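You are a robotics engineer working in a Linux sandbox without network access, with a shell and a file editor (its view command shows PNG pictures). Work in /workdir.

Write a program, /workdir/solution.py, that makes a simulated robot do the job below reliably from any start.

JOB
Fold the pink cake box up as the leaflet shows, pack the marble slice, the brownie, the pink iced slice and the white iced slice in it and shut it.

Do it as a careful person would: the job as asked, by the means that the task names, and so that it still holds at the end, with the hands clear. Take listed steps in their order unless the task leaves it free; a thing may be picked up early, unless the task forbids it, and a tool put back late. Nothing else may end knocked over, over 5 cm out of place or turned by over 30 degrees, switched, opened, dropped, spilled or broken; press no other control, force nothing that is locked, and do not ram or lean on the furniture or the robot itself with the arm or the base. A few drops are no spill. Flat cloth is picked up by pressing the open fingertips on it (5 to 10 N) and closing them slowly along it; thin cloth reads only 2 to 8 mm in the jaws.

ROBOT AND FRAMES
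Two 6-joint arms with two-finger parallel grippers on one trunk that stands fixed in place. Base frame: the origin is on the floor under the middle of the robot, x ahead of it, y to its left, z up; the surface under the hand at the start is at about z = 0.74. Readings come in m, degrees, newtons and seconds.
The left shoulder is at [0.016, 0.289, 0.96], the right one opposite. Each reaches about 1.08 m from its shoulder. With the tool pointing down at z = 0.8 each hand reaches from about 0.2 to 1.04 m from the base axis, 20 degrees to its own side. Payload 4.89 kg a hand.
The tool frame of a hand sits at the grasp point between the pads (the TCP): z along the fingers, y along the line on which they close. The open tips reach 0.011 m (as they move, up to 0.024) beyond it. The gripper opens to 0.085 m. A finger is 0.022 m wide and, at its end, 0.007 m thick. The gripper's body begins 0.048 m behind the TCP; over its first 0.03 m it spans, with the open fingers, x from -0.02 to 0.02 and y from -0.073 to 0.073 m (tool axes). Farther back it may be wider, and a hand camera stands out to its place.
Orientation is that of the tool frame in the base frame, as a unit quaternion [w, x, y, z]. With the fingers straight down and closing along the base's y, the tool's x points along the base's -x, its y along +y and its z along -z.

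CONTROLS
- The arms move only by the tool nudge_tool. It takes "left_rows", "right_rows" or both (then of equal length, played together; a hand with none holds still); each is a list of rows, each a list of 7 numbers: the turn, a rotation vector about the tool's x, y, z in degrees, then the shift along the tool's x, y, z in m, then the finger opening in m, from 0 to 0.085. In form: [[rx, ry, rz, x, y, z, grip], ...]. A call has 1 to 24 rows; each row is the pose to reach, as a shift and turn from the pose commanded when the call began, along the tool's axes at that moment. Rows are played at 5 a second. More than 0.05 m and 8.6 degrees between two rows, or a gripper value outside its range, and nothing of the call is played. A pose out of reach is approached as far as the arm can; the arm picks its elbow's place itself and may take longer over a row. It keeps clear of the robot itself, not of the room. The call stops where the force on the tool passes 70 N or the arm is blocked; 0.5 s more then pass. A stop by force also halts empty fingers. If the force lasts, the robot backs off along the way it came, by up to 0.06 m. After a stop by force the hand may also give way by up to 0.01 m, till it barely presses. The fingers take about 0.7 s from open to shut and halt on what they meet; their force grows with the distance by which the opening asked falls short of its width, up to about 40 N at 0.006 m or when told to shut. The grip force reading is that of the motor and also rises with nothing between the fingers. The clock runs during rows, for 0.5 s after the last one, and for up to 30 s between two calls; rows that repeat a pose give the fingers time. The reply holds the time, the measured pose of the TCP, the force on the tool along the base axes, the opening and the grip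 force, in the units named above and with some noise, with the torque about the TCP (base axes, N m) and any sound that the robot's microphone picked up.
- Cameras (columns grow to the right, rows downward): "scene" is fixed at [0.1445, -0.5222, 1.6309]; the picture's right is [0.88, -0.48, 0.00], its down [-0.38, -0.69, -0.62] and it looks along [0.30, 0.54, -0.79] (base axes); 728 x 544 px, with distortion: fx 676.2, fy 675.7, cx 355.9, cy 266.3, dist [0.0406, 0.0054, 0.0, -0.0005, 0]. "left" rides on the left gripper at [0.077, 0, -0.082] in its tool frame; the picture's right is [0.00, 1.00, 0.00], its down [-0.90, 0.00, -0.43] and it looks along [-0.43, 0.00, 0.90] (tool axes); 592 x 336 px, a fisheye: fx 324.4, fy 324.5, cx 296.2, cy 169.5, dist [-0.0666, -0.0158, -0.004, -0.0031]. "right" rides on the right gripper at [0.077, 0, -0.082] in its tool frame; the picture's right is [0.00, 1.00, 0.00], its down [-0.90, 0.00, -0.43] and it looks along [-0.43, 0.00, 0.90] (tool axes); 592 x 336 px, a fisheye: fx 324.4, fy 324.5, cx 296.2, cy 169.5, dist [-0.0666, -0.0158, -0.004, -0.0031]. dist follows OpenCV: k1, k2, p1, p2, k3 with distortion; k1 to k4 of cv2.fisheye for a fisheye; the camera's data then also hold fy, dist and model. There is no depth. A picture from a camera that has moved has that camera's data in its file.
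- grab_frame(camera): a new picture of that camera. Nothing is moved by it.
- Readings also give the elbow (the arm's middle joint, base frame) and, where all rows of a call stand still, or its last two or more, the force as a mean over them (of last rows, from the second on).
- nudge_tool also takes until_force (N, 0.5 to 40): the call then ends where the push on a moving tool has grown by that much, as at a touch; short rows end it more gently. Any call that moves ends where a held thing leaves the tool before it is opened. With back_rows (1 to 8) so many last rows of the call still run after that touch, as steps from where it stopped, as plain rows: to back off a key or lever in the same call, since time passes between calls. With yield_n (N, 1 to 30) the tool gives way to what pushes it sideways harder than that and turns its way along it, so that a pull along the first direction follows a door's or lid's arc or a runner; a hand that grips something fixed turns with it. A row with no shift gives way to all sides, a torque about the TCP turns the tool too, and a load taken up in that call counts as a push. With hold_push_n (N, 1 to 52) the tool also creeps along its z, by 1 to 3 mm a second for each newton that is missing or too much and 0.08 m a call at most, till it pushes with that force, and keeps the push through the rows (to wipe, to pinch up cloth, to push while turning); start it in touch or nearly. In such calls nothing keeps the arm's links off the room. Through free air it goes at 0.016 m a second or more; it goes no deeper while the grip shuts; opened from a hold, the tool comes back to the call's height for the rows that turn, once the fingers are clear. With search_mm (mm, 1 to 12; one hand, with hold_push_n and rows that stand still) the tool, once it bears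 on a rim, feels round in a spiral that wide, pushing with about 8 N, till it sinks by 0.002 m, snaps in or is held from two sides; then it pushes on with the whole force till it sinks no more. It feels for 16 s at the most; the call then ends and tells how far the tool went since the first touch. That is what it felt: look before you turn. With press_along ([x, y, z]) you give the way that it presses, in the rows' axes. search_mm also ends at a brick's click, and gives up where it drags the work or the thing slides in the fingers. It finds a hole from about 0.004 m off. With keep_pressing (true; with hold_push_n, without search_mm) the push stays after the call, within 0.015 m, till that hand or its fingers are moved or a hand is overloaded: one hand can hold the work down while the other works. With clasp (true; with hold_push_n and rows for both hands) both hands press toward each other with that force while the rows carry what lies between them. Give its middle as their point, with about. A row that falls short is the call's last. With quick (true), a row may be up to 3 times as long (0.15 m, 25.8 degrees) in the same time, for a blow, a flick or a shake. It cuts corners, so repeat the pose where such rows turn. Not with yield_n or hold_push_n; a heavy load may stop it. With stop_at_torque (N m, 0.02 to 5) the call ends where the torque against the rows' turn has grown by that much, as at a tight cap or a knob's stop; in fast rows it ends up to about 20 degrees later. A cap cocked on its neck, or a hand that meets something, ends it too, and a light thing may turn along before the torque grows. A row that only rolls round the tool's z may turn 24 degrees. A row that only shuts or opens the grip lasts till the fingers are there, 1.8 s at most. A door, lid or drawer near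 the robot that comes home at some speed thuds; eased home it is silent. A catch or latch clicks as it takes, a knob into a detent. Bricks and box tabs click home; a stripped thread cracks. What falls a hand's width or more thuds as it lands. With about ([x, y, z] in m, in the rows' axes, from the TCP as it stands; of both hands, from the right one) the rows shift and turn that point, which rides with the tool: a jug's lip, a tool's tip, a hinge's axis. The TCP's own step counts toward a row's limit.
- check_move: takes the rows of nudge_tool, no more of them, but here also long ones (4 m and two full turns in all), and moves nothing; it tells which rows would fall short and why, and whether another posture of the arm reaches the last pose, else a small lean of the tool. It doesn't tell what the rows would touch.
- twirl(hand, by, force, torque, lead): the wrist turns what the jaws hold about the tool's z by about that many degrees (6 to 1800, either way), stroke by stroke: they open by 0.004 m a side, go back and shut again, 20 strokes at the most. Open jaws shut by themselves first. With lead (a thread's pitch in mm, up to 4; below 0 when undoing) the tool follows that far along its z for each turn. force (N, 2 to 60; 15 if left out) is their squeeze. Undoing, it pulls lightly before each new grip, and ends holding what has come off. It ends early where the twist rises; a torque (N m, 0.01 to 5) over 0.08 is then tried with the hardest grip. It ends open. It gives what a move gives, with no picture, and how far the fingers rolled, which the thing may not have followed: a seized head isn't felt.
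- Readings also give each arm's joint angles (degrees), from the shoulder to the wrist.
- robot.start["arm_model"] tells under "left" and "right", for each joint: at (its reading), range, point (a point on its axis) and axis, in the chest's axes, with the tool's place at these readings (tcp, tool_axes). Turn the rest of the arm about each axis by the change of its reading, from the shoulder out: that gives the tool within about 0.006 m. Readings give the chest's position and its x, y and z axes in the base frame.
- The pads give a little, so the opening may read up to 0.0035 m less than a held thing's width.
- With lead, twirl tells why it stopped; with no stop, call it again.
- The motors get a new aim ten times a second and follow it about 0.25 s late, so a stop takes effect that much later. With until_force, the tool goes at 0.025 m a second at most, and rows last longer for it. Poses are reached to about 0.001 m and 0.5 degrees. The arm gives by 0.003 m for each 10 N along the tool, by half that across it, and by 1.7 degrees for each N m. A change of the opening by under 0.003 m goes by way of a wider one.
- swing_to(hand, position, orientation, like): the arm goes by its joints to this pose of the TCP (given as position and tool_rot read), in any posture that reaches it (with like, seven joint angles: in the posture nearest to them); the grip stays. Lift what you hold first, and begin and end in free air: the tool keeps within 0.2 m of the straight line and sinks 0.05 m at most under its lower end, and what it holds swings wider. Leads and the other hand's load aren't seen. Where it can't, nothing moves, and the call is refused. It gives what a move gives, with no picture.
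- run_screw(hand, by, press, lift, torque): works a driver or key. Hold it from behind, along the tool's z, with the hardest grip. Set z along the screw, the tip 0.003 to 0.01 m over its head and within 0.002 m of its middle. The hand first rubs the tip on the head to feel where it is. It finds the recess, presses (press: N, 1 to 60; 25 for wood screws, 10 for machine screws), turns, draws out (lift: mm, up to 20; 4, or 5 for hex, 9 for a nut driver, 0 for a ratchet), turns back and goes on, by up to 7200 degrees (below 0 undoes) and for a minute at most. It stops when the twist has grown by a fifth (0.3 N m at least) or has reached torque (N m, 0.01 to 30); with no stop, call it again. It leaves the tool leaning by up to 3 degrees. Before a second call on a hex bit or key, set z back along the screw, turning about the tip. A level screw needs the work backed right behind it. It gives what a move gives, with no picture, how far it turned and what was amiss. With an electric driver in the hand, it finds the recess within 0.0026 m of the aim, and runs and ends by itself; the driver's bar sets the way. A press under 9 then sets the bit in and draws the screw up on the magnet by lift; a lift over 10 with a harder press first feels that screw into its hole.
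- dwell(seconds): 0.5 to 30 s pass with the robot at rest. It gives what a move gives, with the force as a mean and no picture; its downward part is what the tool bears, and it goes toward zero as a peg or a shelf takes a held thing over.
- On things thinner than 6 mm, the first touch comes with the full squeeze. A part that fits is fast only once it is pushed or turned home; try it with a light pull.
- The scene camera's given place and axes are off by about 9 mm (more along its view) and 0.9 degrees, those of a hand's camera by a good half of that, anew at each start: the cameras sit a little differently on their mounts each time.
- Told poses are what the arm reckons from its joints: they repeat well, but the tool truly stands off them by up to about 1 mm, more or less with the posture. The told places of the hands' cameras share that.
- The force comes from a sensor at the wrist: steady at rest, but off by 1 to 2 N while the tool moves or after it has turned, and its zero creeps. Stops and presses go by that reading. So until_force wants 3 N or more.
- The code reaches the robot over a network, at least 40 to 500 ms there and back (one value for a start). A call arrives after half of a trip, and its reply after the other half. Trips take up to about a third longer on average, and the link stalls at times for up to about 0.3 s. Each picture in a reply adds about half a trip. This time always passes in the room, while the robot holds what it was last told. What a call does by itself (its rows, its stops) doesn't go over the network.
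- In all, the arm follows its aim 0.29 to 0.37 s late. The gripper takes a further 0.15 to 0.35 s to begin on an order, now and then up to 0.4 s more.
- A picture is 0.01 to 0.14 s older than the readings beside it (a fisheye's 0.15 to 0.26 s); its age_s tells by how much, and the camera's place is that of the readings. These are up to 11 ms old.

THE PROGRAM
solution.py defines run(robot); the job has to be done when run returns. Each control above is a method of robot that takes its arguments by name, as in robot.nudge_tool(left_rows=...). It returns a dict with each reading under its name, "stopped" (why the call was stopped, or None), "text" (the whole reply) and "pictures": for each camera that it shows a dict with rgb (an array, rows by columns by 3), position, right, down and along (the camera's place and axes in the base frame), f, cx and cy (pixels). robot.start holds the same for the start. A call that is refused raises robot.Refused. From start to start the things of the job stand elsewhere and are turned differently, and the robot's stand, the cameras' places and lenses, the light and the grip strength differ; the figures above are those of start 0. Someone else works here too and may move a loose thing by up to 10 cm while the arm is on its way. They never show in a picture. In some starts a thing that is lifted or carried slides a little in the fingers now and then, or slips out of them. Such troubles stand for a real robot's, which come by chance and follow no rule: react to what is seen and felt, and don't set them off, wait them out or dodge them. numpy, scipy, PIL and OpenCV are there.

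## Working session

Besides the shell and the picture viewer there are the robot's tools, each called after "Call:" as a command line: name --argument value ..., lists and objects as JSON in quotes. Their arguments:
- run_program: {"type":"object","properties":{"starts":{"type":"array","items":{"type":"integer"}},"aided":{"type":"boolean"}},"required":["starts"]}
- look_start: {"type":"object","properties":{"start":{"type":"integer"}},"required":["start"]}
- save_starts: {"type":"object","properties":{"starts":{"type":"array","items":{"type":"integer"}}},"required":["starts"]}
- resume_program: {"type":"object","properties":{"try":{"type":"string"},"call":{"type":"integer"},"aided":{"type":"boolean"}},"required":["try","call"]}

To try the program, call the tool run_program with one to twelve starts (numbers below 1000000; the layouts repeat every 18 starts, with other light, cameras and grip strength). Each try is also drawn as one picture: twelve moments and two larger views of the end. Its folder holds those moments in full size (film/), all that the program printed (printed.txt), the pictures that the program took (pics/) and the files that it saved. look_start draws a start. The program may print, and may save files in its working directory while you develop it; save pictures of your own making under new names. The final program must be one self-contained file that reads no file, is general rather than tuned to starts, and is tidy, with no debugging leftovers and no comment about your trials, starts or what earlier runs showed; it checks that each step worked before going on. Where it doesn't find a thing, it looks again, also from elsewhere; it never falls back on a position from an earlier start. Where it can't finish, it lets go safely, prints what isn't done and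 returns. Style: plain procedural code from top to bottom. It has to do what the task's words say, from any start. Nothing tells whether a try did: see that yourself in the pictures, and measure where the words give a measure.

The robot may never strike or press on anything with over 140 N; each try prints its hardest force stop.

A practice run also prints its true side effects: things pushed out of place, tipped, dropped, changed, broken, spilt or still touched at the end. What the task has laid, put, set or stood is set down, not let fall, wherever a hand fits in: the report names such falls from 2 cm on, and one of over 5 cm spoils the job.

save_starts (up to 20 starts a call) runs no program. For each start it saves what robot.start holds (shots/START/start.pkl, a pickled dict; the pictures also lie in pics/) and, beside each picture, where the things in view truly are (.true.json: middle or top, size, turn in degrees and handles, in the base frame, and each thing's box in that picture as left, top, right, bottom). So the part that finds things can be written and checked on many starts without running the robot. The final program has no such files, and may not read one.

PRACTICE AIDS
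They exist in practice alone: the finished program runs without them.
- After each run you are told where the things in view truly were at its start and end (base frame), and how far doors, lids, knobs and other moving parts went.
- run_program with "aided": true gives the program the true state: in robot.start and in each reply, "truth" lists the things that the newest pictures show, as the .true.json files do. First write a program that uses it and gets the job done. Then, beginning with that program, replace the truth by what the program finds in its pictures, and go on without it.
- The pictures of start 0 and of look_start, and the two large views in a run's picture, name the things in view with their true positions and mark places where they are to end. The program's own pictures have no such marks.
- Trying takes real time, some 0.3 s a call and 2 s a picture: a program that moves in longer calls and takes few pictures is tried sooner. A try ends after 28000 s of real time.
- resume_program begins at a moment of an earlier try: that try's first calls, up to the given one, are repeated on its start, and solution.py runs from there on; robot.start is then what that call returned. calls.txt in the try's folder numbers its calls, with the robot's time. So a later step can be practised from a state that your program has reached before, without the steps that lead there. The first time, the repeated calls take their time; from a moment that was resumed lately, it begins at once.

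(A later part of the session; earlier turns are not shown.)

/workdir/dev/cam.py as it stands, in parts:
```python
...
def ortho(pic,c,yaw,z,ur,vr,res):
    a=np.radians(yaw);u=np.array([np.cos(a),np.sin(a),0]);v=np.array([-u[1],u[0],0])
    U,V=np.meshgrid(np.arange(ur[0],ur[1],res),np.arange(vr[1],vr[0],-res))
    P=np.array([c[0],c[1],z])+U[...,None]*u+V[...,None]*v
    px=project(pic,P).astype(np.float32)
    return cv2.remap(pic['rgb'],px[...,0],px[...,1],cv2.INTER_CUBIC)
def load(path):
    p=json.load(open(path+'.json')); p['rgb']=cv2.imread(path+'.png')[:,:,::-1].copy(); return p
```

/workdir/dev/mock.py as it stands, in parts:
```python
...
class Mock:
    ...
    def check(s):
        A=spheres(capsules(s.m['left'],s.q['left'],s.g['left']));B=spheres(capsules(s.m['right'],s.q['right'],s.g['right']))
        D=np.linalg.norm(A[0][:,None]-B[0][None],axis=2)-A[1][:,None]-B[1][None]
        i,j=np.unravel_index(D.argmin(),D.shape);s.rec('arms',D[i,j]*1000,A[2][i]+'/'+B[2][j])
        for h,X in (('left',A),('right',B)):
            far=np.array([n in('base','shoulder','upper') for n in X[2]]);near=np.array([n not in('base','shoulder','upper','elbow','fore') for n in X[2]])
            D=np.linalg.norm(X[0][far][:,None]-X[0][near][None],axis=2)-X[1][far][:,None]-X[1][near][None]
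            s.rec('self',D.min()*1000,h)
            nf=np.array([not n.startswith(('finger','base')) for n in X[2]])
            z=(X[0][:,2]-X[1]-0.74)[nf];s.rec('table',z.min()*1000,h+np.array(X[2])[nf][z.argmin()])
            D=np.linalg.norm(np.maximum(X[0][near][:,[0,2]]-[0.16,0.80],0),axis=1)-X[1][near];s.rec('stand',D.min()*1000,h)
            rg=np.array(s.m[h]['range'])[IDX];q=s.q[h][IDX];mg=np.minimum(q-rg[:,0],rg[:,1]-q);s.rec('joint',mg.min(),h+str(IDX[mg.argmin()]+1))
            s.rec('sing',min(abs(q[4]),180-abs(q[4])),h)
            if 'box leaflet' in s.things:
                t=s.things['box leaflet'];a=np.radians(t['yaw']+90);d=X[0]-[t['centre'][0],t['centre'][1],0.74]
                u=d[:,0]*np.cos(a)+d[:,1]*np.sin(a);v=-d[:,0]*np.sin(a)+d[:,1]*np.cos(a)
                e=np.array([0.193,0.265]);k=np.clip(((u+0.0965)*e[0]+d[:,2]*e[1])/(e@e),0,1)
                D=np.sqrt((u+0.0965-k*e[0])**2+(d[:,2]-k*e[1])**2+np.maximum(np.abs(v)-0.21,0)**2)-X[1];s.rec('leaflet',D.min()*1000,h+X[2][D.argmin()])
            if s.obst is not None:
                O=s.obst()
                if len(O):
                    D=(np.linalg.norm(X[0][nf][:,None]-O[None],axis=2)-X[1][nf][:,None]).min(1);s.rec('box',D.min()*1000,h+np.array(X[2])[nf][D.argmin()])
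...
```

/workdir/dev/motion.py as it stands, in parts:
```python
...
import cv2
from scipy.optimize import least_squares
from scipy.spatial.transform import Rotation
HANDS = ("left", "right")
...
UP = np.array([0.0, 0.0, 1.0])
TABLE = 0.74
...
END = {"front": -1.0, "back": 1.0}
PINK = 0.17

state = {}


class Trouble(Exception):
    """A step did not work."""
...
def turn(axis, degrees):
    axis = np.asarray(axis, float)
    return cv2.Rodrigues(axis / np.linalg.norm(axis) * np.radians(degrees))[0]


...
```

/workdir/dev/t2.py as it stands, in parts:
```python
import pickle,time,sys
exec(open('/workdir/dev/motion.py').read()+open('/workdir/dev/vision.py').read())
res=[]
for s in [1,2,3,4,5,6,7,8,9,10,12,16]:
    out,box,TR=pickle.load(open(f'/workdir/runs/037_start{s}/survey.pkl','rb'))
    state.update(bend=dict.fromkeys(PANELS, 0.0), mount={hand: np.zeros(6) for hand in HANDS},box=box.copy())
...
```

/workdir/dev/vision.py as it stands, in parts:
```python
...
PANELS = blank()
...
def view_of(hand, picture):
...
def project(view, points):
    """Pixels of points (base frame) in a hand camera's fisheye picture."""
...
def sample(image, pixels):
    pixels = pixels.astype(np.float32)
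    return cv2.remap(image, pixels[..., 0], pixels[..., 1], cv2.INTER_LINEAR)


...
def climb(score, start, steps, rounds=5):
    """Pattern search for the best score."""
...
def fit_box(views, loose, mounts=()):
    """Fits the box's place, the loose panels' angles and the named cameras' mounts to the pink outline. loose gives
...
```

View /workdir/w/a.png

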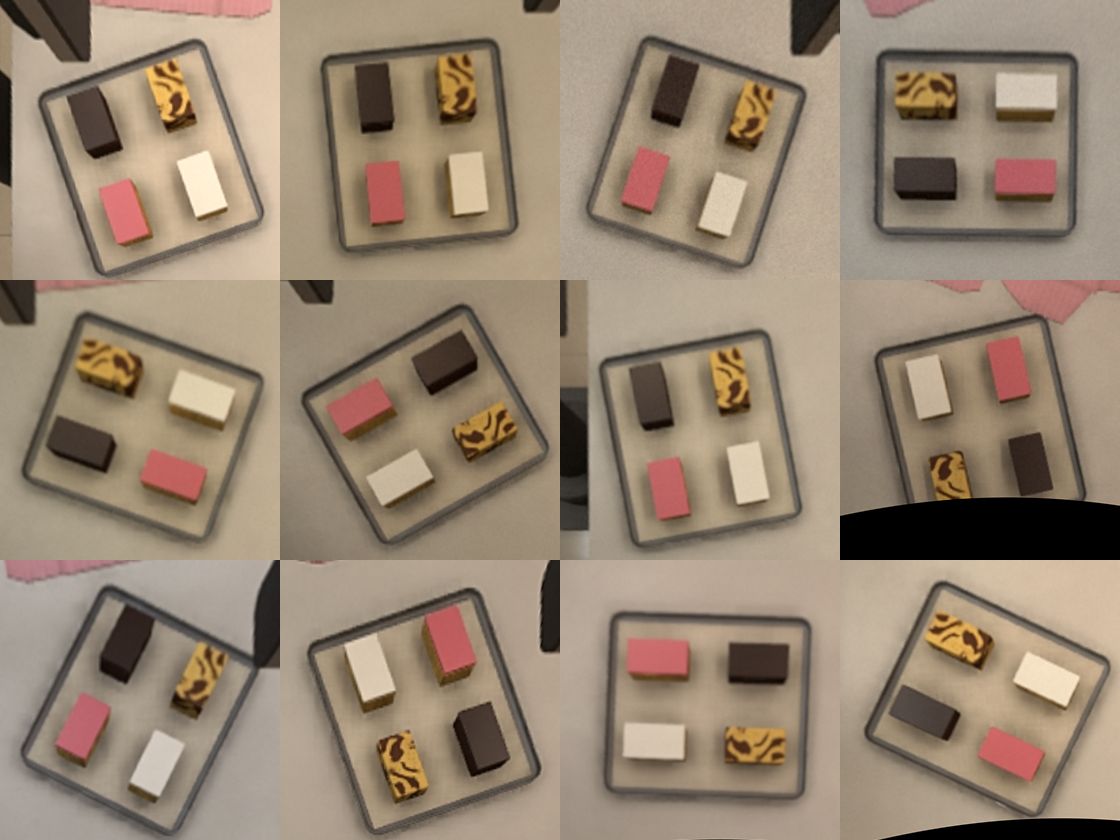

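```bash
cd /workdir/dev; cat > vision2.py <<'E'


def from_above(view, corner, size, height, step):
    """The picture's log colours, laid out on a level plane: rows along y, columns along x. NaN where it shows nothing."""
    x, y = np.meshgrid(*(np.arange(low, low + length, step) for low, length in zip(corner, size)))
    pixels = project(view, np.stack([x, y, np.full_like(x, height)], axis=-1))
    light = np.log(sample(view["rgb"].astype(np.float32), pixels) + 4)
    light[(pixels < 1).any(axis=-1) | (pixels > np.array(view["pink"].shape[::-1]) - 2).any(axis=-1)] = np.nan
    return light


def find_slice(view, name, near, reach, floor):
    """Place and turn (x, y, degrees of its length) of a slice that lies on floor within reach of near, or None."""
    step, corner = 0.001, np.asarray(near[:2]) - reach - 0.06
    light = from_above(view, corner, [2 * reach + 0.12] * 2, floor + SLICE_HEIGHT, step)
    unseen = np.isnan(light[..., 0])
    if unseen.all():
        return None
    light[unseen] = np.median(light[~unseen], axis=0)
    light = cv2.GaussianBlur(light, (0, 0), 0.8)
    around = cv2.resize(median_filter(light[::6, ::6], (19, 19, 1)), light.shape[1::-1])
    red, green, blue = np.moveaxis(light - around, -1, 0)
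    pink, yellow = red + 0.7 * blue - 1.7 * green, green - blue

    def above(value, low, high):
        return np.clip((value - low) / (high - low), 0, 1)

    likeness = {"marble slice": np.maximum(above(yellow, 0.1, 0.45), 0.7 * above(-blue, 0.4, 0.8)),
                "brownie": above(-red, 0.3, 0.8) * above(-yellow, -0.45, -0.25),
                "pink iced slice": above(pink, 0.1, 0.35) * above(red, -0.4, -0.15),
                "white iced slice": above(blue, 0.08, 0.28) * above(-pink, -0.3, -0.15)}[name].astype(np.float32)
    half = np.array([SLICE_LENGTH, SLICE_WIDTH]) / 2 / step
    grid = np.stack(np.meshgrid(np.linspace(-1, 1, 13), np.linspace(-1, 1, 13)), axis=-1)
    rim = np.stack([grid[0], grid[-1], grid[:, 0], grid[:, -1]])

    def sides(pose, margins):
        points = np.concatenate([rim * (half + margin) for margin in margins], axis=1)
        return sample(likeness, pose[:2] + points @ turn(UP, pose[2])[:2, :2].T).mean(axis=1)

    def score(pose):
        return sides(pose, (-12, -8, -4, -2, -1)).mean() - sides(pose, (1, 2, 4)).mean()

    blobs = cv2.GaussianBlur(likeness, (0, 0), 11) - cv2.GaussianBlur(likeness, (0, 0), 24)
    blobs[np.hypot(*np.indices(blobs.shape) - (len(blobs) - 1) / 2) > reach / step] = -1
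    found = []
    for _ in range(3):
        column, row = cv2.minMaxLoc(blobs)[3]
        cv2.circle(blobs, (column, row), 30, -1, -1)
        pose = max((climb(score, (column, row, degrees), (4, 4, 16), 6) for degrees in (0, 60, 120)), key=lambda fit: fit[1])[0]
        tone = sample(yellow, pose[:2] + (grid * half * 0.7) @ turn(UP, pose[2])[:2, :2].T).mean()
        if (tone > 0.25) == (name == "marble slice"):
            found.append((sides(pose, (-12, -8, -4)).mean() - sides(pose, (3, 5)).max() / 2, pose))
    contrast, pose = max(found, key=lambda fit: fit[0], default=(0, None))
    state["contrast"] = contrast, [round(f[0], 2) for f in found]
    return np.array([*corner + pose[:2] * step, pose[2]]) if contrast > 0.5 else None


def find_leaflet(view, y):
    """How far ahead the table is clear along this line: the x of the leaflet's foot, or None."""
    step, first = 0.002, state["box"][0] + 0.25
    light = from_above(view, (first, y - 0.12), (0.3, 0.24), TABLE, step)
    pink = cv2.dilate(np.nan_to_num(light @ np.float32([1, -1.7, 0.7])), np.ones((5, 7))) > PINK
    lines = cv2.morphologyEx(np.nan_to_num(light[..., 1]), cv2.MORPH_BLACKHAT, np.ones((1, 9))) > 0.13
    share = cv2.dilate((lines & ~pink).astype(np.float32), np.ones((1, 5))).mean(axis=0)
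    state["share"] = share
    return first + step * (np.argmax(share > 0.25) + 2) if share.max() > 0.25 else None
E
python3 - <<'E'
s=open('/workdir/dev/motion.py').read()
s=s.replace("from scipy.optimize","from scipy.ndimage import median_filter\nfrom scipy.optimize")
s=s.replace("PINK = 0.17\n",'''PINK = 0.17

SLICES = ("marble slice", "brownie", "pink iced slice", "white iced slice")
SLICE_LENGTH, SLICE_WIDTH, SLICE_HEIGHT = 0.06, 0.034, 0.023
TRAY_FLOOR = TABLE + 0.004
''')
open('/workdir/dev/motion.py','w').write(s)
E
cat > t3.py <<'E'
import pickle,time,sys,cam
exec(open('/workdir/dev/motion.py').read()+open('/workdir/dev/vision.py').read()+open('/workdir/dev/vision2.py').read())
ims=[]
for s in [1,2,3,4,5,6,7,8,9,10,12,16]:
    out,box,TR=pickle.load(open(f'/workdir/runs/037_start{s}/survey.pkl','rb'))
    state.update(bend=dict.fromkeys(PANELS, 0.0), mount={hand: np.zeros(6) for hand in HANDS},box=box.copy())
    V=[view_of(c,p) for n,c,p in out]; fit_box(V[2:],{},HANDS); t=''; t0=time.time()
    for n in SLICES:
        f=find_slice(V[1],n,(0.45,-0.2),0.22,TRAY_FLOOR); T=TR[n]
        t+=' %s %s'%(None if f is None else np.r_[(f[:2]-T['centre'][:2])*1000,(f[2]-T['yaw'])%180-90].round().astype(int).tolist(),[float('%.2f'%x) for x in state['contrast'][1]])
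    L=TR.get('box leaflet',{'centre':[np.nan]})['centre'][0]-0.0965
    print(s,t.replace(', ',','),'%.1fs'%(time.time()-t0),'leaf %.3f'%L,[None if (x:=find_leaflet(v,0.2)) is None else round(float(x),3) for v in (V[0],V[2],V[3],V[5],V[6])])
    ims.append(cam.ortho(out[2][2],(0.55,0.2),0,0.74,(-.4,.4),(-.14,.14),0.002)[:140,:400])
cv2.imwrite('/workdir/w/a.png',np.vstack([np.hstack(ims[i:i+3]) for i in (0,3,6,9)])[:,:,::-1])
E
python3 t3.py
```

```text
1  [5,-13,0] [0.58,0.6] [332,86,-19] [0.56,0.49,0.67] [2,-2,0] [1.0,0.94,0.12] [1,-1,0] [1.0,0.63,0.64] 0.9s leaf 0.767 [0.763, 0.763, 0.769, 0.763, 0.769]
2  [-1,-10,-3] [0.62,0.32] [1,-2,-1] [0.84,0.58,0.67] [1,0,-1] [1.0,1.0,0.23] [0,1,-1] [1.0,0.46,0.37] 0.9s leaf nan [0.85, 0.852, 0.852, 0.854, 0.852]
3  [-4,-9,-1] [0.6,0.62] [-201,-94,16] [0.55,0.6,0.69] [-1,1,-1] [1.0,1.0,1.0] [0,1,0] [1.0,0.42,0.42] 0.9s leaf 0.848 [0.841, 0.843, 0.851, 0.843, 0.843]
4  [1,-15,1] [0.59] [1,-9,1] [0.59,0.59,0.23] [-1,0,1] [1.0,1.0,1.0] [-2,0,1] [0.99,0.61,0.18] 0.9s leaf 0.754 [0.751, 0.751, 0.753, 0.753, 0.753]
5  [4,-12,41] [0.55,0.57] [6,-8,0] [0.61,0.61,0.2] [1,0,0] [1.0,0.42,0.4] [0,0,0] [1.0,0.36,0.34] 0.9s leaf 0.763 [0.759, 0.761, 0.761, 0.763, 0.761]
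6  [2,-5,2] [0.85] [204,83,62] [0.7,0.5,0.64] [2,-2,0] [1.0,1.0,0.39] [1,0,0] [0.99,0.99,0.37] 0.9s leaf 0.755 [0.754, 0.754, 0.754, 0.752, 0.754]
7  [0,-5,0] [0.66,0.66] [-83,-59,-10] [0.55,0.69,0.7] [1,-1,1] [1.0,1.0,0.21] [1,-1,0] [1.0,0.49,0.54] 1.0s leaf nan [0.872, 0.872, 0.872, 0.872, 0.876]
8  [1,0,1] [0.6] [-2,0,0] [0.7,0.89,0.68] [-2,-1,0] [1.0,0.25,1.0] [-1,0,0] [1.0,0.37,1.0] 1.0s leaf 0.770 [0.769, 0.769, 0.769, 0.769, 0.769]
9  [-8,-14,0] [0.55,0.61] [-4,-16,3] [0.59,0.62,0.59] [0,-2,0] [1.0,1.0,1.0] [-1,-1,0] [1.0,0.39,0.5] 1.0s leaf nan [0.87, 0.87, 0.874, 0.868, 0.872]
10  [-1,-3,-2] [0.86,0.35] [-276,-56,-20] [0.68,0.57,0.55] [-1,0,0] [1.0,0.49,0.29] [0,1,-1] [1.0,0.46,0.65] 0.9s leaf 0.863 [0.86, 0.86, 0.866, 0.86, 0.858]
12  [-1,-3,2] [0.93] [-228,-16,83] [0.65,0.62,0.66] [2,-1,0] [1.0,1.0,1.0] [0,1,0] [0.99,0.34,0.99] 0.9s leaf 0.803 [0.796, 0.8, 0.802, 0.796, 0.8]
16  [4,-5,-1] [0.71,0.85] [-22,221,-66] [0.53,0.65,0.53] [2,0,0] [1.0,0.53,0.14] [2,0,0] [1.0,0.65,0.32] 0.9s leaf 0.754 [0.75, 0.75, 0.752, 0.746, 0.75]
```

View /workdir/w/a.png

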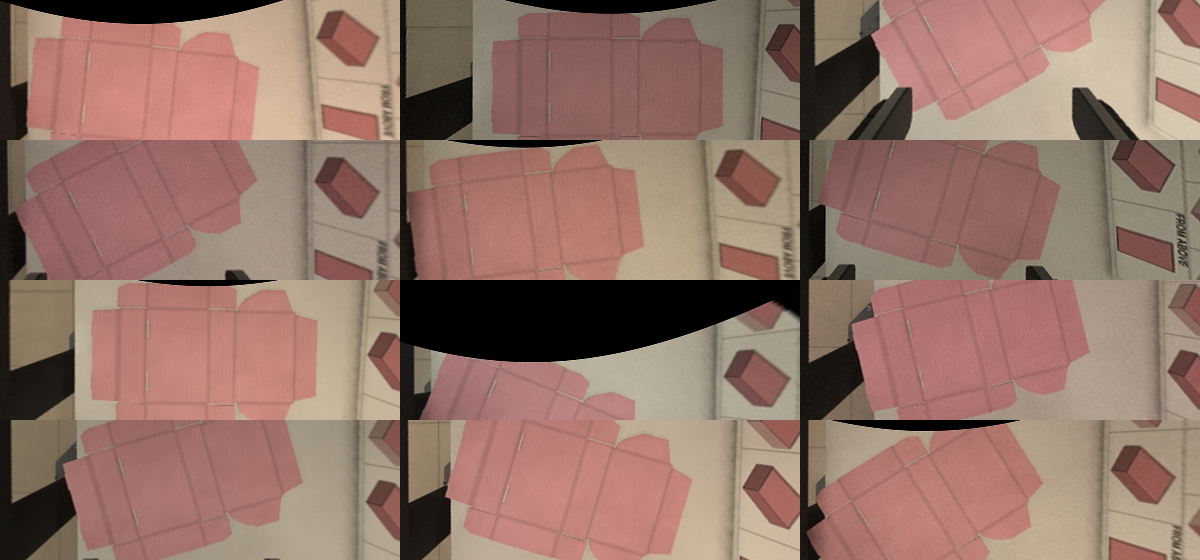

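```bash
cd /workdir/dev; python3 - <<'E'
s=open('vision2.py').read()
a=s.index("def find_slice"); b=s.index("def find_leaflet")
s=s[:a]+'''def likeness_to(name, light):
    """How much each place looks like this slice (0 to 1), and how yellow it is."""
    def above(value, low, high):
        return np.clip((value - low) / (high - low), 0, 1)

    light = cv2.GaussianBlur(light, (0, 0), 0.8)
    around = cv2.resize(median_filter(light[::6, ::6], (19, 19, 1)), light.shape[1::-1])
    red, green, blue = np.moveaxis(light - around, -1, 0)
    dark = np.percentile(light[..., 0], 65) - light[..., 0]
    pink, yellow = red + 0.7 * blue - 1.7 * green, green - blue
    return {"marble slice": np.maximum(above(yellow, 0.1, 0.45), 0.8 * above(dark, 0.5, 0.9)),
            "brownie": above(dark, 0.35, 0.8),
            "pink iced slice": above(pink, 0.1, 0.35) * above(red, -0.4, -0.15),
            "white iced slice": above(blue, 0.08, 0.28) * above(-pink, -0.3, -0.15)}[name].astype(np.float32), yellow


def find_slice(view, name, near, reach, floor):
    """Place and turn (x, y, degrees of its length) of a slice that lies on floor within reach of near, or None."""
    step, corner = 0.001, np.asarray(near[:2]) - reach - 0.06
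    light = from_above(view, corner, [2 * reach + 0.12] * 2, floor + SLICE_HEIGHT, step)
    unseen = np.isnan(light[..., 0])
    if unseen.all():
        return None
    light[unseen] = np.median(light[~unseen], axis=0)
    likeness, yellow = likeness_to(name, light)
    half = np.array([SLICE_LENGTH, SLICE_WIDTH]) / 2 / step
    grid = np.stack(np.meshgrid(np.linspace(-1, 1, 13), np.linspace(-1, 1, 13)), axis=-1)
    rim, normals = np.stack([grid[0], grid[-1], grid[:, 0], grid[:, -1]]), np.array([(0, -1), (0, 1), (-1, 0), (1, 0)])
    below_camera = (np.array(view["position"][:2]) - corner) / step
    slant = (0.003 if "iced" in name else SLICE_HEIGHT) / (view["position"][2] - floor)

    def sides(pose, margins):
        """Mean likeness along each side, so far outside it. A side that faces the camera shows its flank too."""
        rot, flank = turn(UP, pose[2])[:2, :2].T, (below_camera - pose[:2]) * slant
        points = np.concatenate([rim * (half + margin) for margin in margins], axis=1) @ rot
        return sample(likeness, pose[:2] + points + flank * (normals @ rot @ flank > 0)[:, None, None]).mean(axis=1)

    def score(pose):
        return sides(pose, (-12, -8, -4, -2, -1)).mean() - sides(pose, (1, 2, 4)).mean()

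    blobs = cv2.GaussianBlur(likeness, (0, 0), 11) - cv2.GaussianBlur(likeness, (0, 0), 24)
    blobs[np.hypot(*np.indices(blobs.shape) - (len(blobs) - 1) / 2) > reach / step] = -1
    best, found = 0.45, None
    state["contrast"] = 0, []
    for _ in range(6 if reach > 0.05 else 2):
        column, row = cv2.minMaxLoc(blobs)[3]
        cv2.circle(blobs, (column, row), 40, -1, -1)
        pose = max((climb(score, (column, row, degrees), (4, 4, 16), 6) for degrees in (0, 60, 120)), key=lambda fit: fit[1])[0]
        tone = sample(yellow, pose[:2] + (grid * half * 0.7) @ turn(UP, pose[2])[:2, :2].T).mean()
        contrast = sides(pose, (-14, -11, -8, -4)).mean() - sides(pose, (3, 5)).max()
        if (tone > 0.25) == (name == "marble slice") and contrast > 0.2: state["contrast"][1].append(contrast)
        if contrast > best and (tone > 0.25) == (name == "marble slice"):
            best, found = contrast, np.array([*corner + pose[:2] * step, pose[2]])
    return found


'''+s[b:]
open('vision2.py','w').write(s)
E
python3 t3.py | cut -d'l' -f1
```

```text
1  [2,-4,0] [0.84] None [0.39,0.34] [2,-1,0] [1.0,1.0] [1,0,0] [1.0,0.62,0.32,0.32,0.24] 2.1s 
2  [1,-3,-2] [0.87] [2,-1,-1] [0.69] [1,1,0] [1.0,0.21,1.0] [1,2,0] [1.0,0.34,0.21,0.41,0.2] 1.7s 
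3  [0,-2,-4] [0.87] [-1,0,0] [0.59] [-1,1,0] [1.0] [0,1,-1] [1.0,0.41,0.31,0.26,0.27] 1.4s 
4  [-2,-2,11] [0.86] [-1,-1,1] [0.99] [-1,1,0] [1.0,1.0] [-2,2,1] [0.98,0.57,0.21,0.28] 1.3s 
5  [2,-2,6] [0.85] [1,-2,0] [0.84] [1,0,0] [1.0] [0,1,0] [1.0,0.21] 2.0s 
6  [1,-1,2] [0.88] [2,-1,0] [0.97] [2,-1,0] [1.0] [1,1,0] [0.99] 1.6s 
7  [1,-3,0] [0.88] [0,-3,0] [0.8] [1,-1,1] [1.0,1.0] [1,-1,0] [1.0,0.4,0.25,0.41,0.37] 1.6s 
8  [-5,14,-4] [0.63] [-2,0,0] [0.67] [-2,-1,0] [1.0,0.2,1.0] [-2,0,0] [1.0,0.35,0.39] 1.3s 
9  [-3,-4,1] [0.72] None [0.29] [0,-1,0] [1.0,1.0] [-1,-1,0] [1.0,0.39,0.21,0.28,0.39] 2.1s 
10  [1,5,0] [0.84] [0,1,-1] [0.88] [-1,1,0] [1.0] [0,3,-1] [0.96,0.39,0.34,0.24] 1.3s 
12  [-1,-1,2] [0.92] [1,-2,0] [0.97,0.21] [1,0,0] [1.0,1.0] [-1,1,0] [0.98,0.31] 1.3s 
16  [2,-1,2] [0.9,0.9] [2,-1,0] [0.76,0.21] [2,0,0] [1.0] [2,0,0] [1.0,0.53,0.24,0.53] 1.9s 
```

```bash
cd /workdir/dev; python3 - <<'E'
s=open('vision2.py').read()
s=s.replace('''    return {"marble slice": np.maximum(above(yellow, 0.1, 0.45), 0.8 * above(dark, 0.5, 0.9)),
            "brownie": above(dark, 0.35, 0.8),
            "pink iced slice": above(pink, 0.1, 0.35) * above(red, -0.4, -0.15),
            "white iced slice": above(blue, 0.08, 0.28) * above(-pink, -0.3, -0.15)}[name].astype(np.float32), yellow
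''','''    likeness = {"marble slice": np.maximum(above(yellow, 0.1, 0.4), above(dark, 0.5, 0.9) * above(red - blue, 0.15, 0.35)),
                "brownie": above(dark, 0.35, 0.8),
                "pink iced slice": above(pink, 0.1, 0.35) * above(red, -0.4, -0.15),
                "white iced slice": above(blue, 0.08, 0.28) * above(-pink, -0.3, -0.15)}[name].astype(np.float32)
    likeness = cv2.morphologyEx(likeness, cv2.MORPH_CLOSE, np.ones((3, 3)))
    return cv2.morphologyEx(likeness, cv2.MORPH_OPEN, cv2.getStructuringElement(cv2.MORPH_ELLIPSE, (15, 15))), yellow
''')
open('vision2.py','w').write(s)
E
python3 t3.py | cut -d'l' -f1
```

```text
1  [1,1,0] [0.86] None [] [2,-1,0] [1.0,1.0] [1,0,0] [1.0,0.57,0.32,0.32,0.23] 1.4s 
2  [2,-3,-6] [0.85,0.85] [2,-1,-1] [0.84,0.84] [1,1,0] [1.0] [1,2,0] [1.0,0.34,0.29,0.4] 1.5s 
3  [0,-2,-3] [0.87,0.87] [0,3,0] [0.79,0.79] [-1,1,-1] [1.0,1.0] [0,1,0] [0.99,0.41,0.24,0.32] 1.5s 
4  [-2,-1,12] [0.88,0.32] [-2,-1,5] [0.98,0.98] [-1,1,0] [1.0] [-2,3,1] [0.95,0.53,0.27] 1.4s 
5  [-2,2,0] [0.85,0.41] [1,-2,0] [0.94,0.94] [1,0,0] [1.0] [0,1,1] [0.99,0.2] 1.3s 
6  [4,2,2] [0.88] [2,-1,-2] [0.96,0.96] [1,-1,1] [1.0] [1,1,0] [0.99,0.21] 1.3s 
7  [1,-4,-2] [0.84,0.84] [0,-2,0] [0.88,0.88] [1,-1,1] [1.0] [1,-1,0] [1.0,0.37,0.29,0.38,0.26] 2.1s 
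8  [-2,-2,0] [0.66] [-2,0,0] [0.68,0.68] [-2,-1,0] [1.0,1.0] [-2,0,0] [1.0,0.32,0.21] 2.1s 
9  [0,1,3] [0.8,0.79] [0,1,1] [0.4,0.49] [0,-1,0] [1.0] [-1,-1,0] [0.99,0.32,0.27,0.26,0.23] 2.3s 
10  [1,6,-2] [0.84,0.84] [0,1,0] [0.87] [-1,1,0] [1.0] [0,3,-2] [0.94,0.35,0.35] 1.9s 
12  [0,0,-2] [0.93,0.93] [1,-2,-2] [0.96] [1,0,1] [1.0,1.0] [-1,1,0] [0.98,0.34] 2.0s 
16  [2,0,-1] [0.88,0.9] [2,-1,1] [0.75,0.75] [2,0,0] [1.0] [2,0,2] [0.99,0.55,0.55] 1.9s 
```

```bash
cd /workdir/dev; cat > t4.py <<'E'
import pickle,time,sys,cam
exec(open('/workdir/dev/motion.py').read()+open('/workdir/dev/vision.py').read()+open('/workdir/dev/vision2.py').read())
ims=[]
for s,n in [(1,'brownie'),(9,'brownie'),(4,'marble slice'),(10,'marble slice')]:
    out,box,TR=pickle.load(open(f'/workdir/runs/037_start{s}/survey.pkl','rb'))
    state.update(bend=dict.fromkeys(PANELS, 0.0), mount={hand: np.zeros(6) for hand in HANDS},box=box.copy())
    v=view_of('right',out[1][2]); c=np.array((0.45,-0.2))-0.28
    L=from_above(v,c,(.56,.56),0.767,0.001); u=np.isnan(L[...,0]); L[u]=np.median(L[~u],axis=0)
    k,y=likeness_to(n,L); i,j=((np.array(TR[n]['centre'][:2])-c)*1000).astype(int)
    cr=lambda a:cv2.resize(a[j-60:j+60,i-60:i+60],None,fx=2,fy=2)
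    ims.append(np.vstack([cr(np.clip(np.exp(L)-4,0,255)).astype(np.uint8),cr(np.dstack([k*255]*3)).astype(np.uint8)]))
cv2.imwrite('/workdir/w/a.png',np.hstack(ims)[:,:,::-1])
E
python3 t4.py
```

```text
(no output)
```

View /workdir/w/a.png

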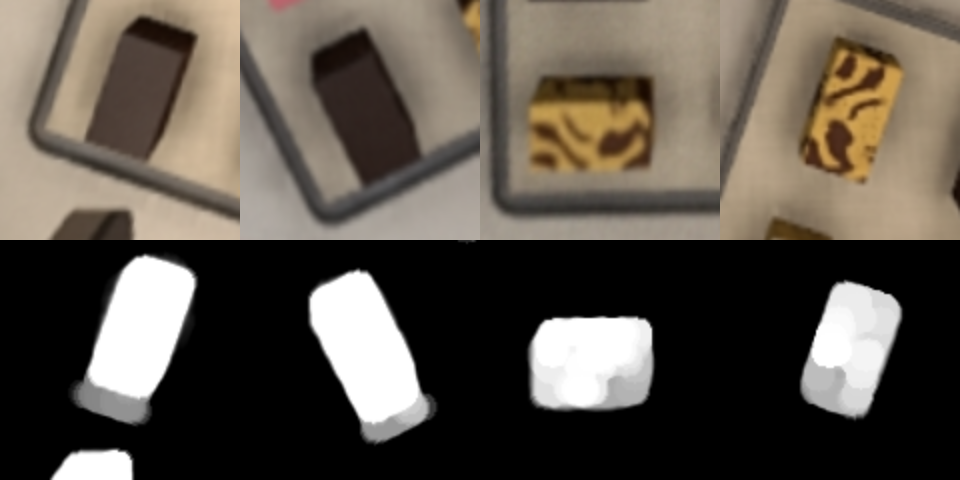

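```bash
cd /workdir/dev; python3 - <<'E'
s=open('vision2.py').read()
s=s.replace('np.maximum(above(yellow, 0.1, 0.4), above(dark, 0.5, 0.9) * above(red - blue, 0.15, 0.35))','above(red - blue, 0.12, 0.4)')
s=s.replace("    likeness = cv2.morphologyEx(likeness, cv2.MORPH_CLOSE, np.ones((3, 3)))\n","")
s=s.replace("- sides(pose, (3, 5)).max()","- np.minimum(sides(pose, (3, 5)), sides(pose, (14,))).max()")
s=s.replace("best, found = 0.45, None","best, found = 0.65, None")
s=s.replace('        if (tone > 0.25) == (name == "marble slice") and contrast > 0.2: state["contrast"][1].append(contrast)\n','        if (tone > 0.25) == (name == "marble slice") and contrast > 0.4: state["contrast"][1].append(contrast)\n')
open('vision2.py','w').write(s)
E
python3 t3.py | cut -d'l' -f1
```

```text
1  [1,1,-1] [0.96,0.48] [0,-1,0] [0.56,1.0] [2,-1,0] [1.0,1.0] [1,0,0] [1.0,0.57,0.52,0.52] 1.4s 
2  [2,-2,-4] [0.95,0.96] [1,0,0] [0.99,0.99] [1,1,0] [1.0] [1,2,0] [1.0,0.88] 1.3s 
3  [1,-1,-2] [0.94,0.94] [-1,2,0] [0.99,0.99] [-1,1,-1] [1.0,1.0] [0,1,0] [0.99,0.43,0.66] 1.3s 
4  [-2,-1,10] [0.95,0.42] [-2,-1,5] [0.98,0.98] [-1,1,0] [1.0] [-2,3,1] [0.94,0.64] 1.2s 
5  [0,-1,10] [0.95,0.67] [-1,-1,1] [0.98,0.99] [1,0,0] [1.0,0.69] [0,1,1] [0.99] 1.4s 
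6  [4,1,0] [0.98] [2,-1,-2] [0.98,0.91] [1,-1,1] [1.0] [1,1,0] [0.99] 1.3s 
7  [1,-3,0] [0.93,0.94] [0,-1,0] [0.91] [1,-1,1] [1.0] [1,-1,0] [1.0,0.48] 1.3s 
8  [-2,-1,1] [0.7] [-2,0,0] [1.0,1.0] [-2,-1,0] [1.0,1.0] [-2,0,0] [1.0] 1.3s 
9  [-2,-2,3] [0.96,0.95] [0,0,1] [0.97,0.99] [0,-1,0] [1.0] [-1,-1,0] [0.99,0.44,0.52] 1.3s 
10  [0,4,0] [0.96,0.96] [0,1,-1] [0.95] [-1,1,0] [1.0,0.82] [0,3,-2] [0.94,0.64] 1.4s 
12  [0,0,-2] [1.0] [1,-2,-2] [0.99] [1,0,1] [1.0,1.0] [-1,1,0] [0.98] 1.3s 
16  [1,0,1] [0.99,0.99] [1,-1,1] [0.98,0.98] [2,0,0] [1.0,0.42] [2,0,2] [0.99,0.68,0.68] 1.5s 
```

```bash
cd /workdir; for r in 020 025 026 027 028 029; do echo "--- $r"; sed -n '/^def run/,$p' runs/${r}_start0/solution.py | cut -c1-330; done; tail -12 runs/028_start0/printed.txt | cut -c1-220
```

```text
--- 020
def run(robot):
    begin(count_calls(robot)); true_box(); b=state['box']; goal=np.array([max(b[0],min(0.45,b[0]+0.085)),b[1]+0.04,0])
    for k in range(3):
        if np.abs((state['box']-goal)/[0.015,0.015,4]).max()>1: tag('slide'); slide_blank(goal); show('s','left'); true_box()
    tag('right side'); swap_hold('left',(0.0,0.04),(0,25)); fold_side('right'); show('side')
    tag('left side'); swap_hold('right',(0.0,-0.04),(0,-25)); fold_side('left'); show('side','left'); ONLY[:]=['left']
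    tag('left ears'); fold_ear('left',-1); show('e','left'); fold_ear('left',1); show('e','left'); right_side_up('left'); show('e','left'); ONLY[:]=['right']
    tag('right ears'); swap_hold('left',(0.0,0.04),(0,25)); fold_ear('right',-1); show('e','right'); fold_ear('right',1); show('e','right'); right_side_up('right'); show('e','right')
--- 025
def run(robot):
    begin(count_calls(robot)); state['box']=np.array([0.451,0.163,-1.0]); ONLY[:]=['right']; HIDE.update(['lbe','rbe'])
    tag('front'); hold('left',(0.042,0.0),(32,0)); go('right',tool('right',(-0.1,0,0.12))); show('look','right'); roll_front('right'); show('end','right')
--- 026
def run(robot):
    begin(count_calls(robot)); state['box']=np.array([0.451,0.163,-1.0]); ONLY[:]=['right']; HIDE.update(['lbe','rbe']); hand='right'
    a=state['aim'][hand]; state['aim'][hand]=a=(a[0],a[1],0.0); show('0')
    for dz in (3,6,9,12):
        go(hand,shifted(a,-UP*dz*0.001),step=0.002); show('down%d'%dz)
    b=state['aim'][hand]
    go(hand,*[(b[0],b[1],0.012)]*3); show('open')
    c=tool(hand, (-HALF_DEPTH + WALL_TOP / 2+0.001, 0, 0.035),grip=0.012)
    go(hand,c); show('raised')
    go(hand,*[(c[0],c[1],0.0)]*3); show('shut')
    for dz in (4,8,12,16):
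        go(hand,(c[0]-UP*dz*0.001,c[1],0.0),step=0.002); show('down%d'%dz)
    b=state['aim'][hand]
    go(hand,*[(b[0],b[1],0.03)]*3); show('open')
--- 027
def run(robot):
    begin(count_calls(robot)); state['box']=np.array([0.451,0.163,-1.0]); HIDE.update(['lbe','rbe']); hand='right'
    a=state['aim'][hand]; state['aim'][hand]=a=(a[0],a[1],0.0); show('0')
    b=state['aim']['left']; state['aim']['left']=(b[0],b[1],0.0)
    top=shifted(pressing_pose('left',(-HALF_DEPTH+WALL_TOP/2,0.045),None,(0,25)),UP*0.058)
    side=raised(tool('left',(0.02,0.06,0.08),None,(10,25)),0.08)
    go('left',raised(state['aim']['left'],0.07),side,shifted(top,UP*0.015),top); show('above')
    press_down('left',12); show('pressed')
    go(hand,*[(a[0],a[1],0.010)]*3); show('open10')
    press_down('left',25); show('pressed25')
    go(hand,*[(a[0],a[1],0.0)]*3); show('shut')
    go(hand,*[(a[0],a[1],0.03)]*3); show('open')
    go('left',raised(state['aim']['left'],0.1)); show('left up')
    go(hand,raised(state['aim'][hand],0.1)); show('right up','right')
--- 028
def run(robot):
    begin(count_calls(robot)); state['box']=np.array([0.451,0.163,-1.0]); HIDE.update(['lbe','rbe','lfe','rfe']); hand='right'
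    a=state['aim'][hand]; state['aim'][hand]=a=(a[0],a[1],0.0); show('0')
    b=state['aim']['left']; state['aim']['left']=(b[0],b[1],0.0)
    top=shifted(pressing_pose('left',(-HALF_DEPTH+WALL_TOP/2,0.05),None,(0,28)),UP*0.058)
    side=raised(tool('left',(0.02,0.06,0.08),None,(10,25)),0.08)
    go('left',raised(state['aim']['left'],0.07),side,shifted(top,UP*0.015),top); show('above')
    go(hand,*[(a[0],a[1],0.010)]*3); show('open10')
    press_down('left',30); show('pressed30')
    press_down('left',40); show('pressed40')
    press_down('left',50); show('pressed50')
    go(hand,*[(a[0],a[1],0.0)]*3); show('shut')
    go(hand,*[(a[0],a[1],0.03)]*3); show('open')
    go('left',raised(state['aim']['left'],0.08),rest_pose('left')); show('left up')
    go(hand,raised(state['aim'][hand],0.1)); show('right up','right')
--- 029
def run(robot):
    begin(count_calls(robot)); state['box']=np.array([0.451,0.163,-1.0]); HIDE.update(['lbe','rbe','lfe','rfe','ls','rs','fw','iw','wt'])
    ONLY[:]=['left']; hold('right',(0.165,-0.035),(0,-25)); fold_wing('left'); show('wing','left')
    ONLY[:]=['right']; swap_hold('left',(0.165,0.035),(0,25)); fold_wing('right'); show('wing','right'); fold_flap('right'); show('flap','right'); show('flap','left')
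0 0 t=170 L[42.8,-0.1,2.5] F[-1,2,29] g0 R[-61.4,-0.1,16.4] F[5,-2,0] g6 | fw=90 iw=127 ls=88 rs=88 wt=53 | box[1, 0, 1] 0 tilt0 
1 above t=173 L[-64.6,50.7,59.6] F[4,-1,12] g0 R[-62.8,-0.1,16.4] F[-2,2,-1] g6 | fw=90 iw=126 ls=88 rs=88 wt=54 | box[0, 0, 1] 0 tilt0 
2 open10 t=176 L[-64.5,50.6,59.4] F[2,-1,13] g0 R[-63.0,-0.9,16.5] F[1,1,-1] g10 | fw=90 iw=117 ls=88 rs=88 wt=60 | box[0, 0, 1] 0 tilt0 
3 pressed30 t=178 L[-63.7,50.6,58.7] F[1,-2,29] g0 R[-63.3,-1.2,16.5] F[0,0,-1] g10 | fw=90 iw=105 ls=89 rs=89 wt=73 | box[0, 0, 1] 0 tilt0 
4 pressed40 t=181 L[-63.6,50.6,58.5] F[-1,-2,38] g0 R[-63.3,-1.2,16.6] F[0,0,-1] g10 | fw=90 iw=105 ls=89 rs=89 wt=73 | box[0, 0, 1] 0 tilt0 
5 pressed50 t=183 L[-63.6,50.6,58.3] F[-3,-2,48] g0 R[-63.3,-1.4,16.7] F[1,1,-1] g10 | fw=90 iw=105 ls=89 rs=89 wt=73 | box[0, 0, 1] 0 tilt0 
6 shut t=185 L[-63.7,50.8,58.3] F[-4,-2,49] g0 R[-62.7,-1.0,16.8] F[3,0,0] g6 | fw=90 iw=107 ls=89 rs=89 wt=74 | box[0, 0, 1] 0 tilt0 
7 open t=187 L[-63.3,50.8,57.8] F[-3,-3,51] g0 R[-64.1,-0.8,18.0] F[-1,0,-1] g30 | fw=90 iw=91 ls=89 rs=89 wt=88 | box[0, 0, 1] 0 tilt0 ['heard: click, click']
8 left up t=189 L[-1.6,171.6,107.1] F[0,0,0] g0 R[-63.0,-0.4,17.4] F[-1,0,-1] g30 | fw=90 iw=91 ls=89 rs=89 wt=88 | box[0, 0, 1] 0 tilt0 
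10 right up t=191 L[-1.5,171.9,107.3] F[0,0,0] g0 R[-63.6,-1.1,99.1] F[-1,0,-1] g30 | fw=90 iw=91 ls=89 rs=89 wt=88 | box[0, 0, 1] 0 tilt0 
```

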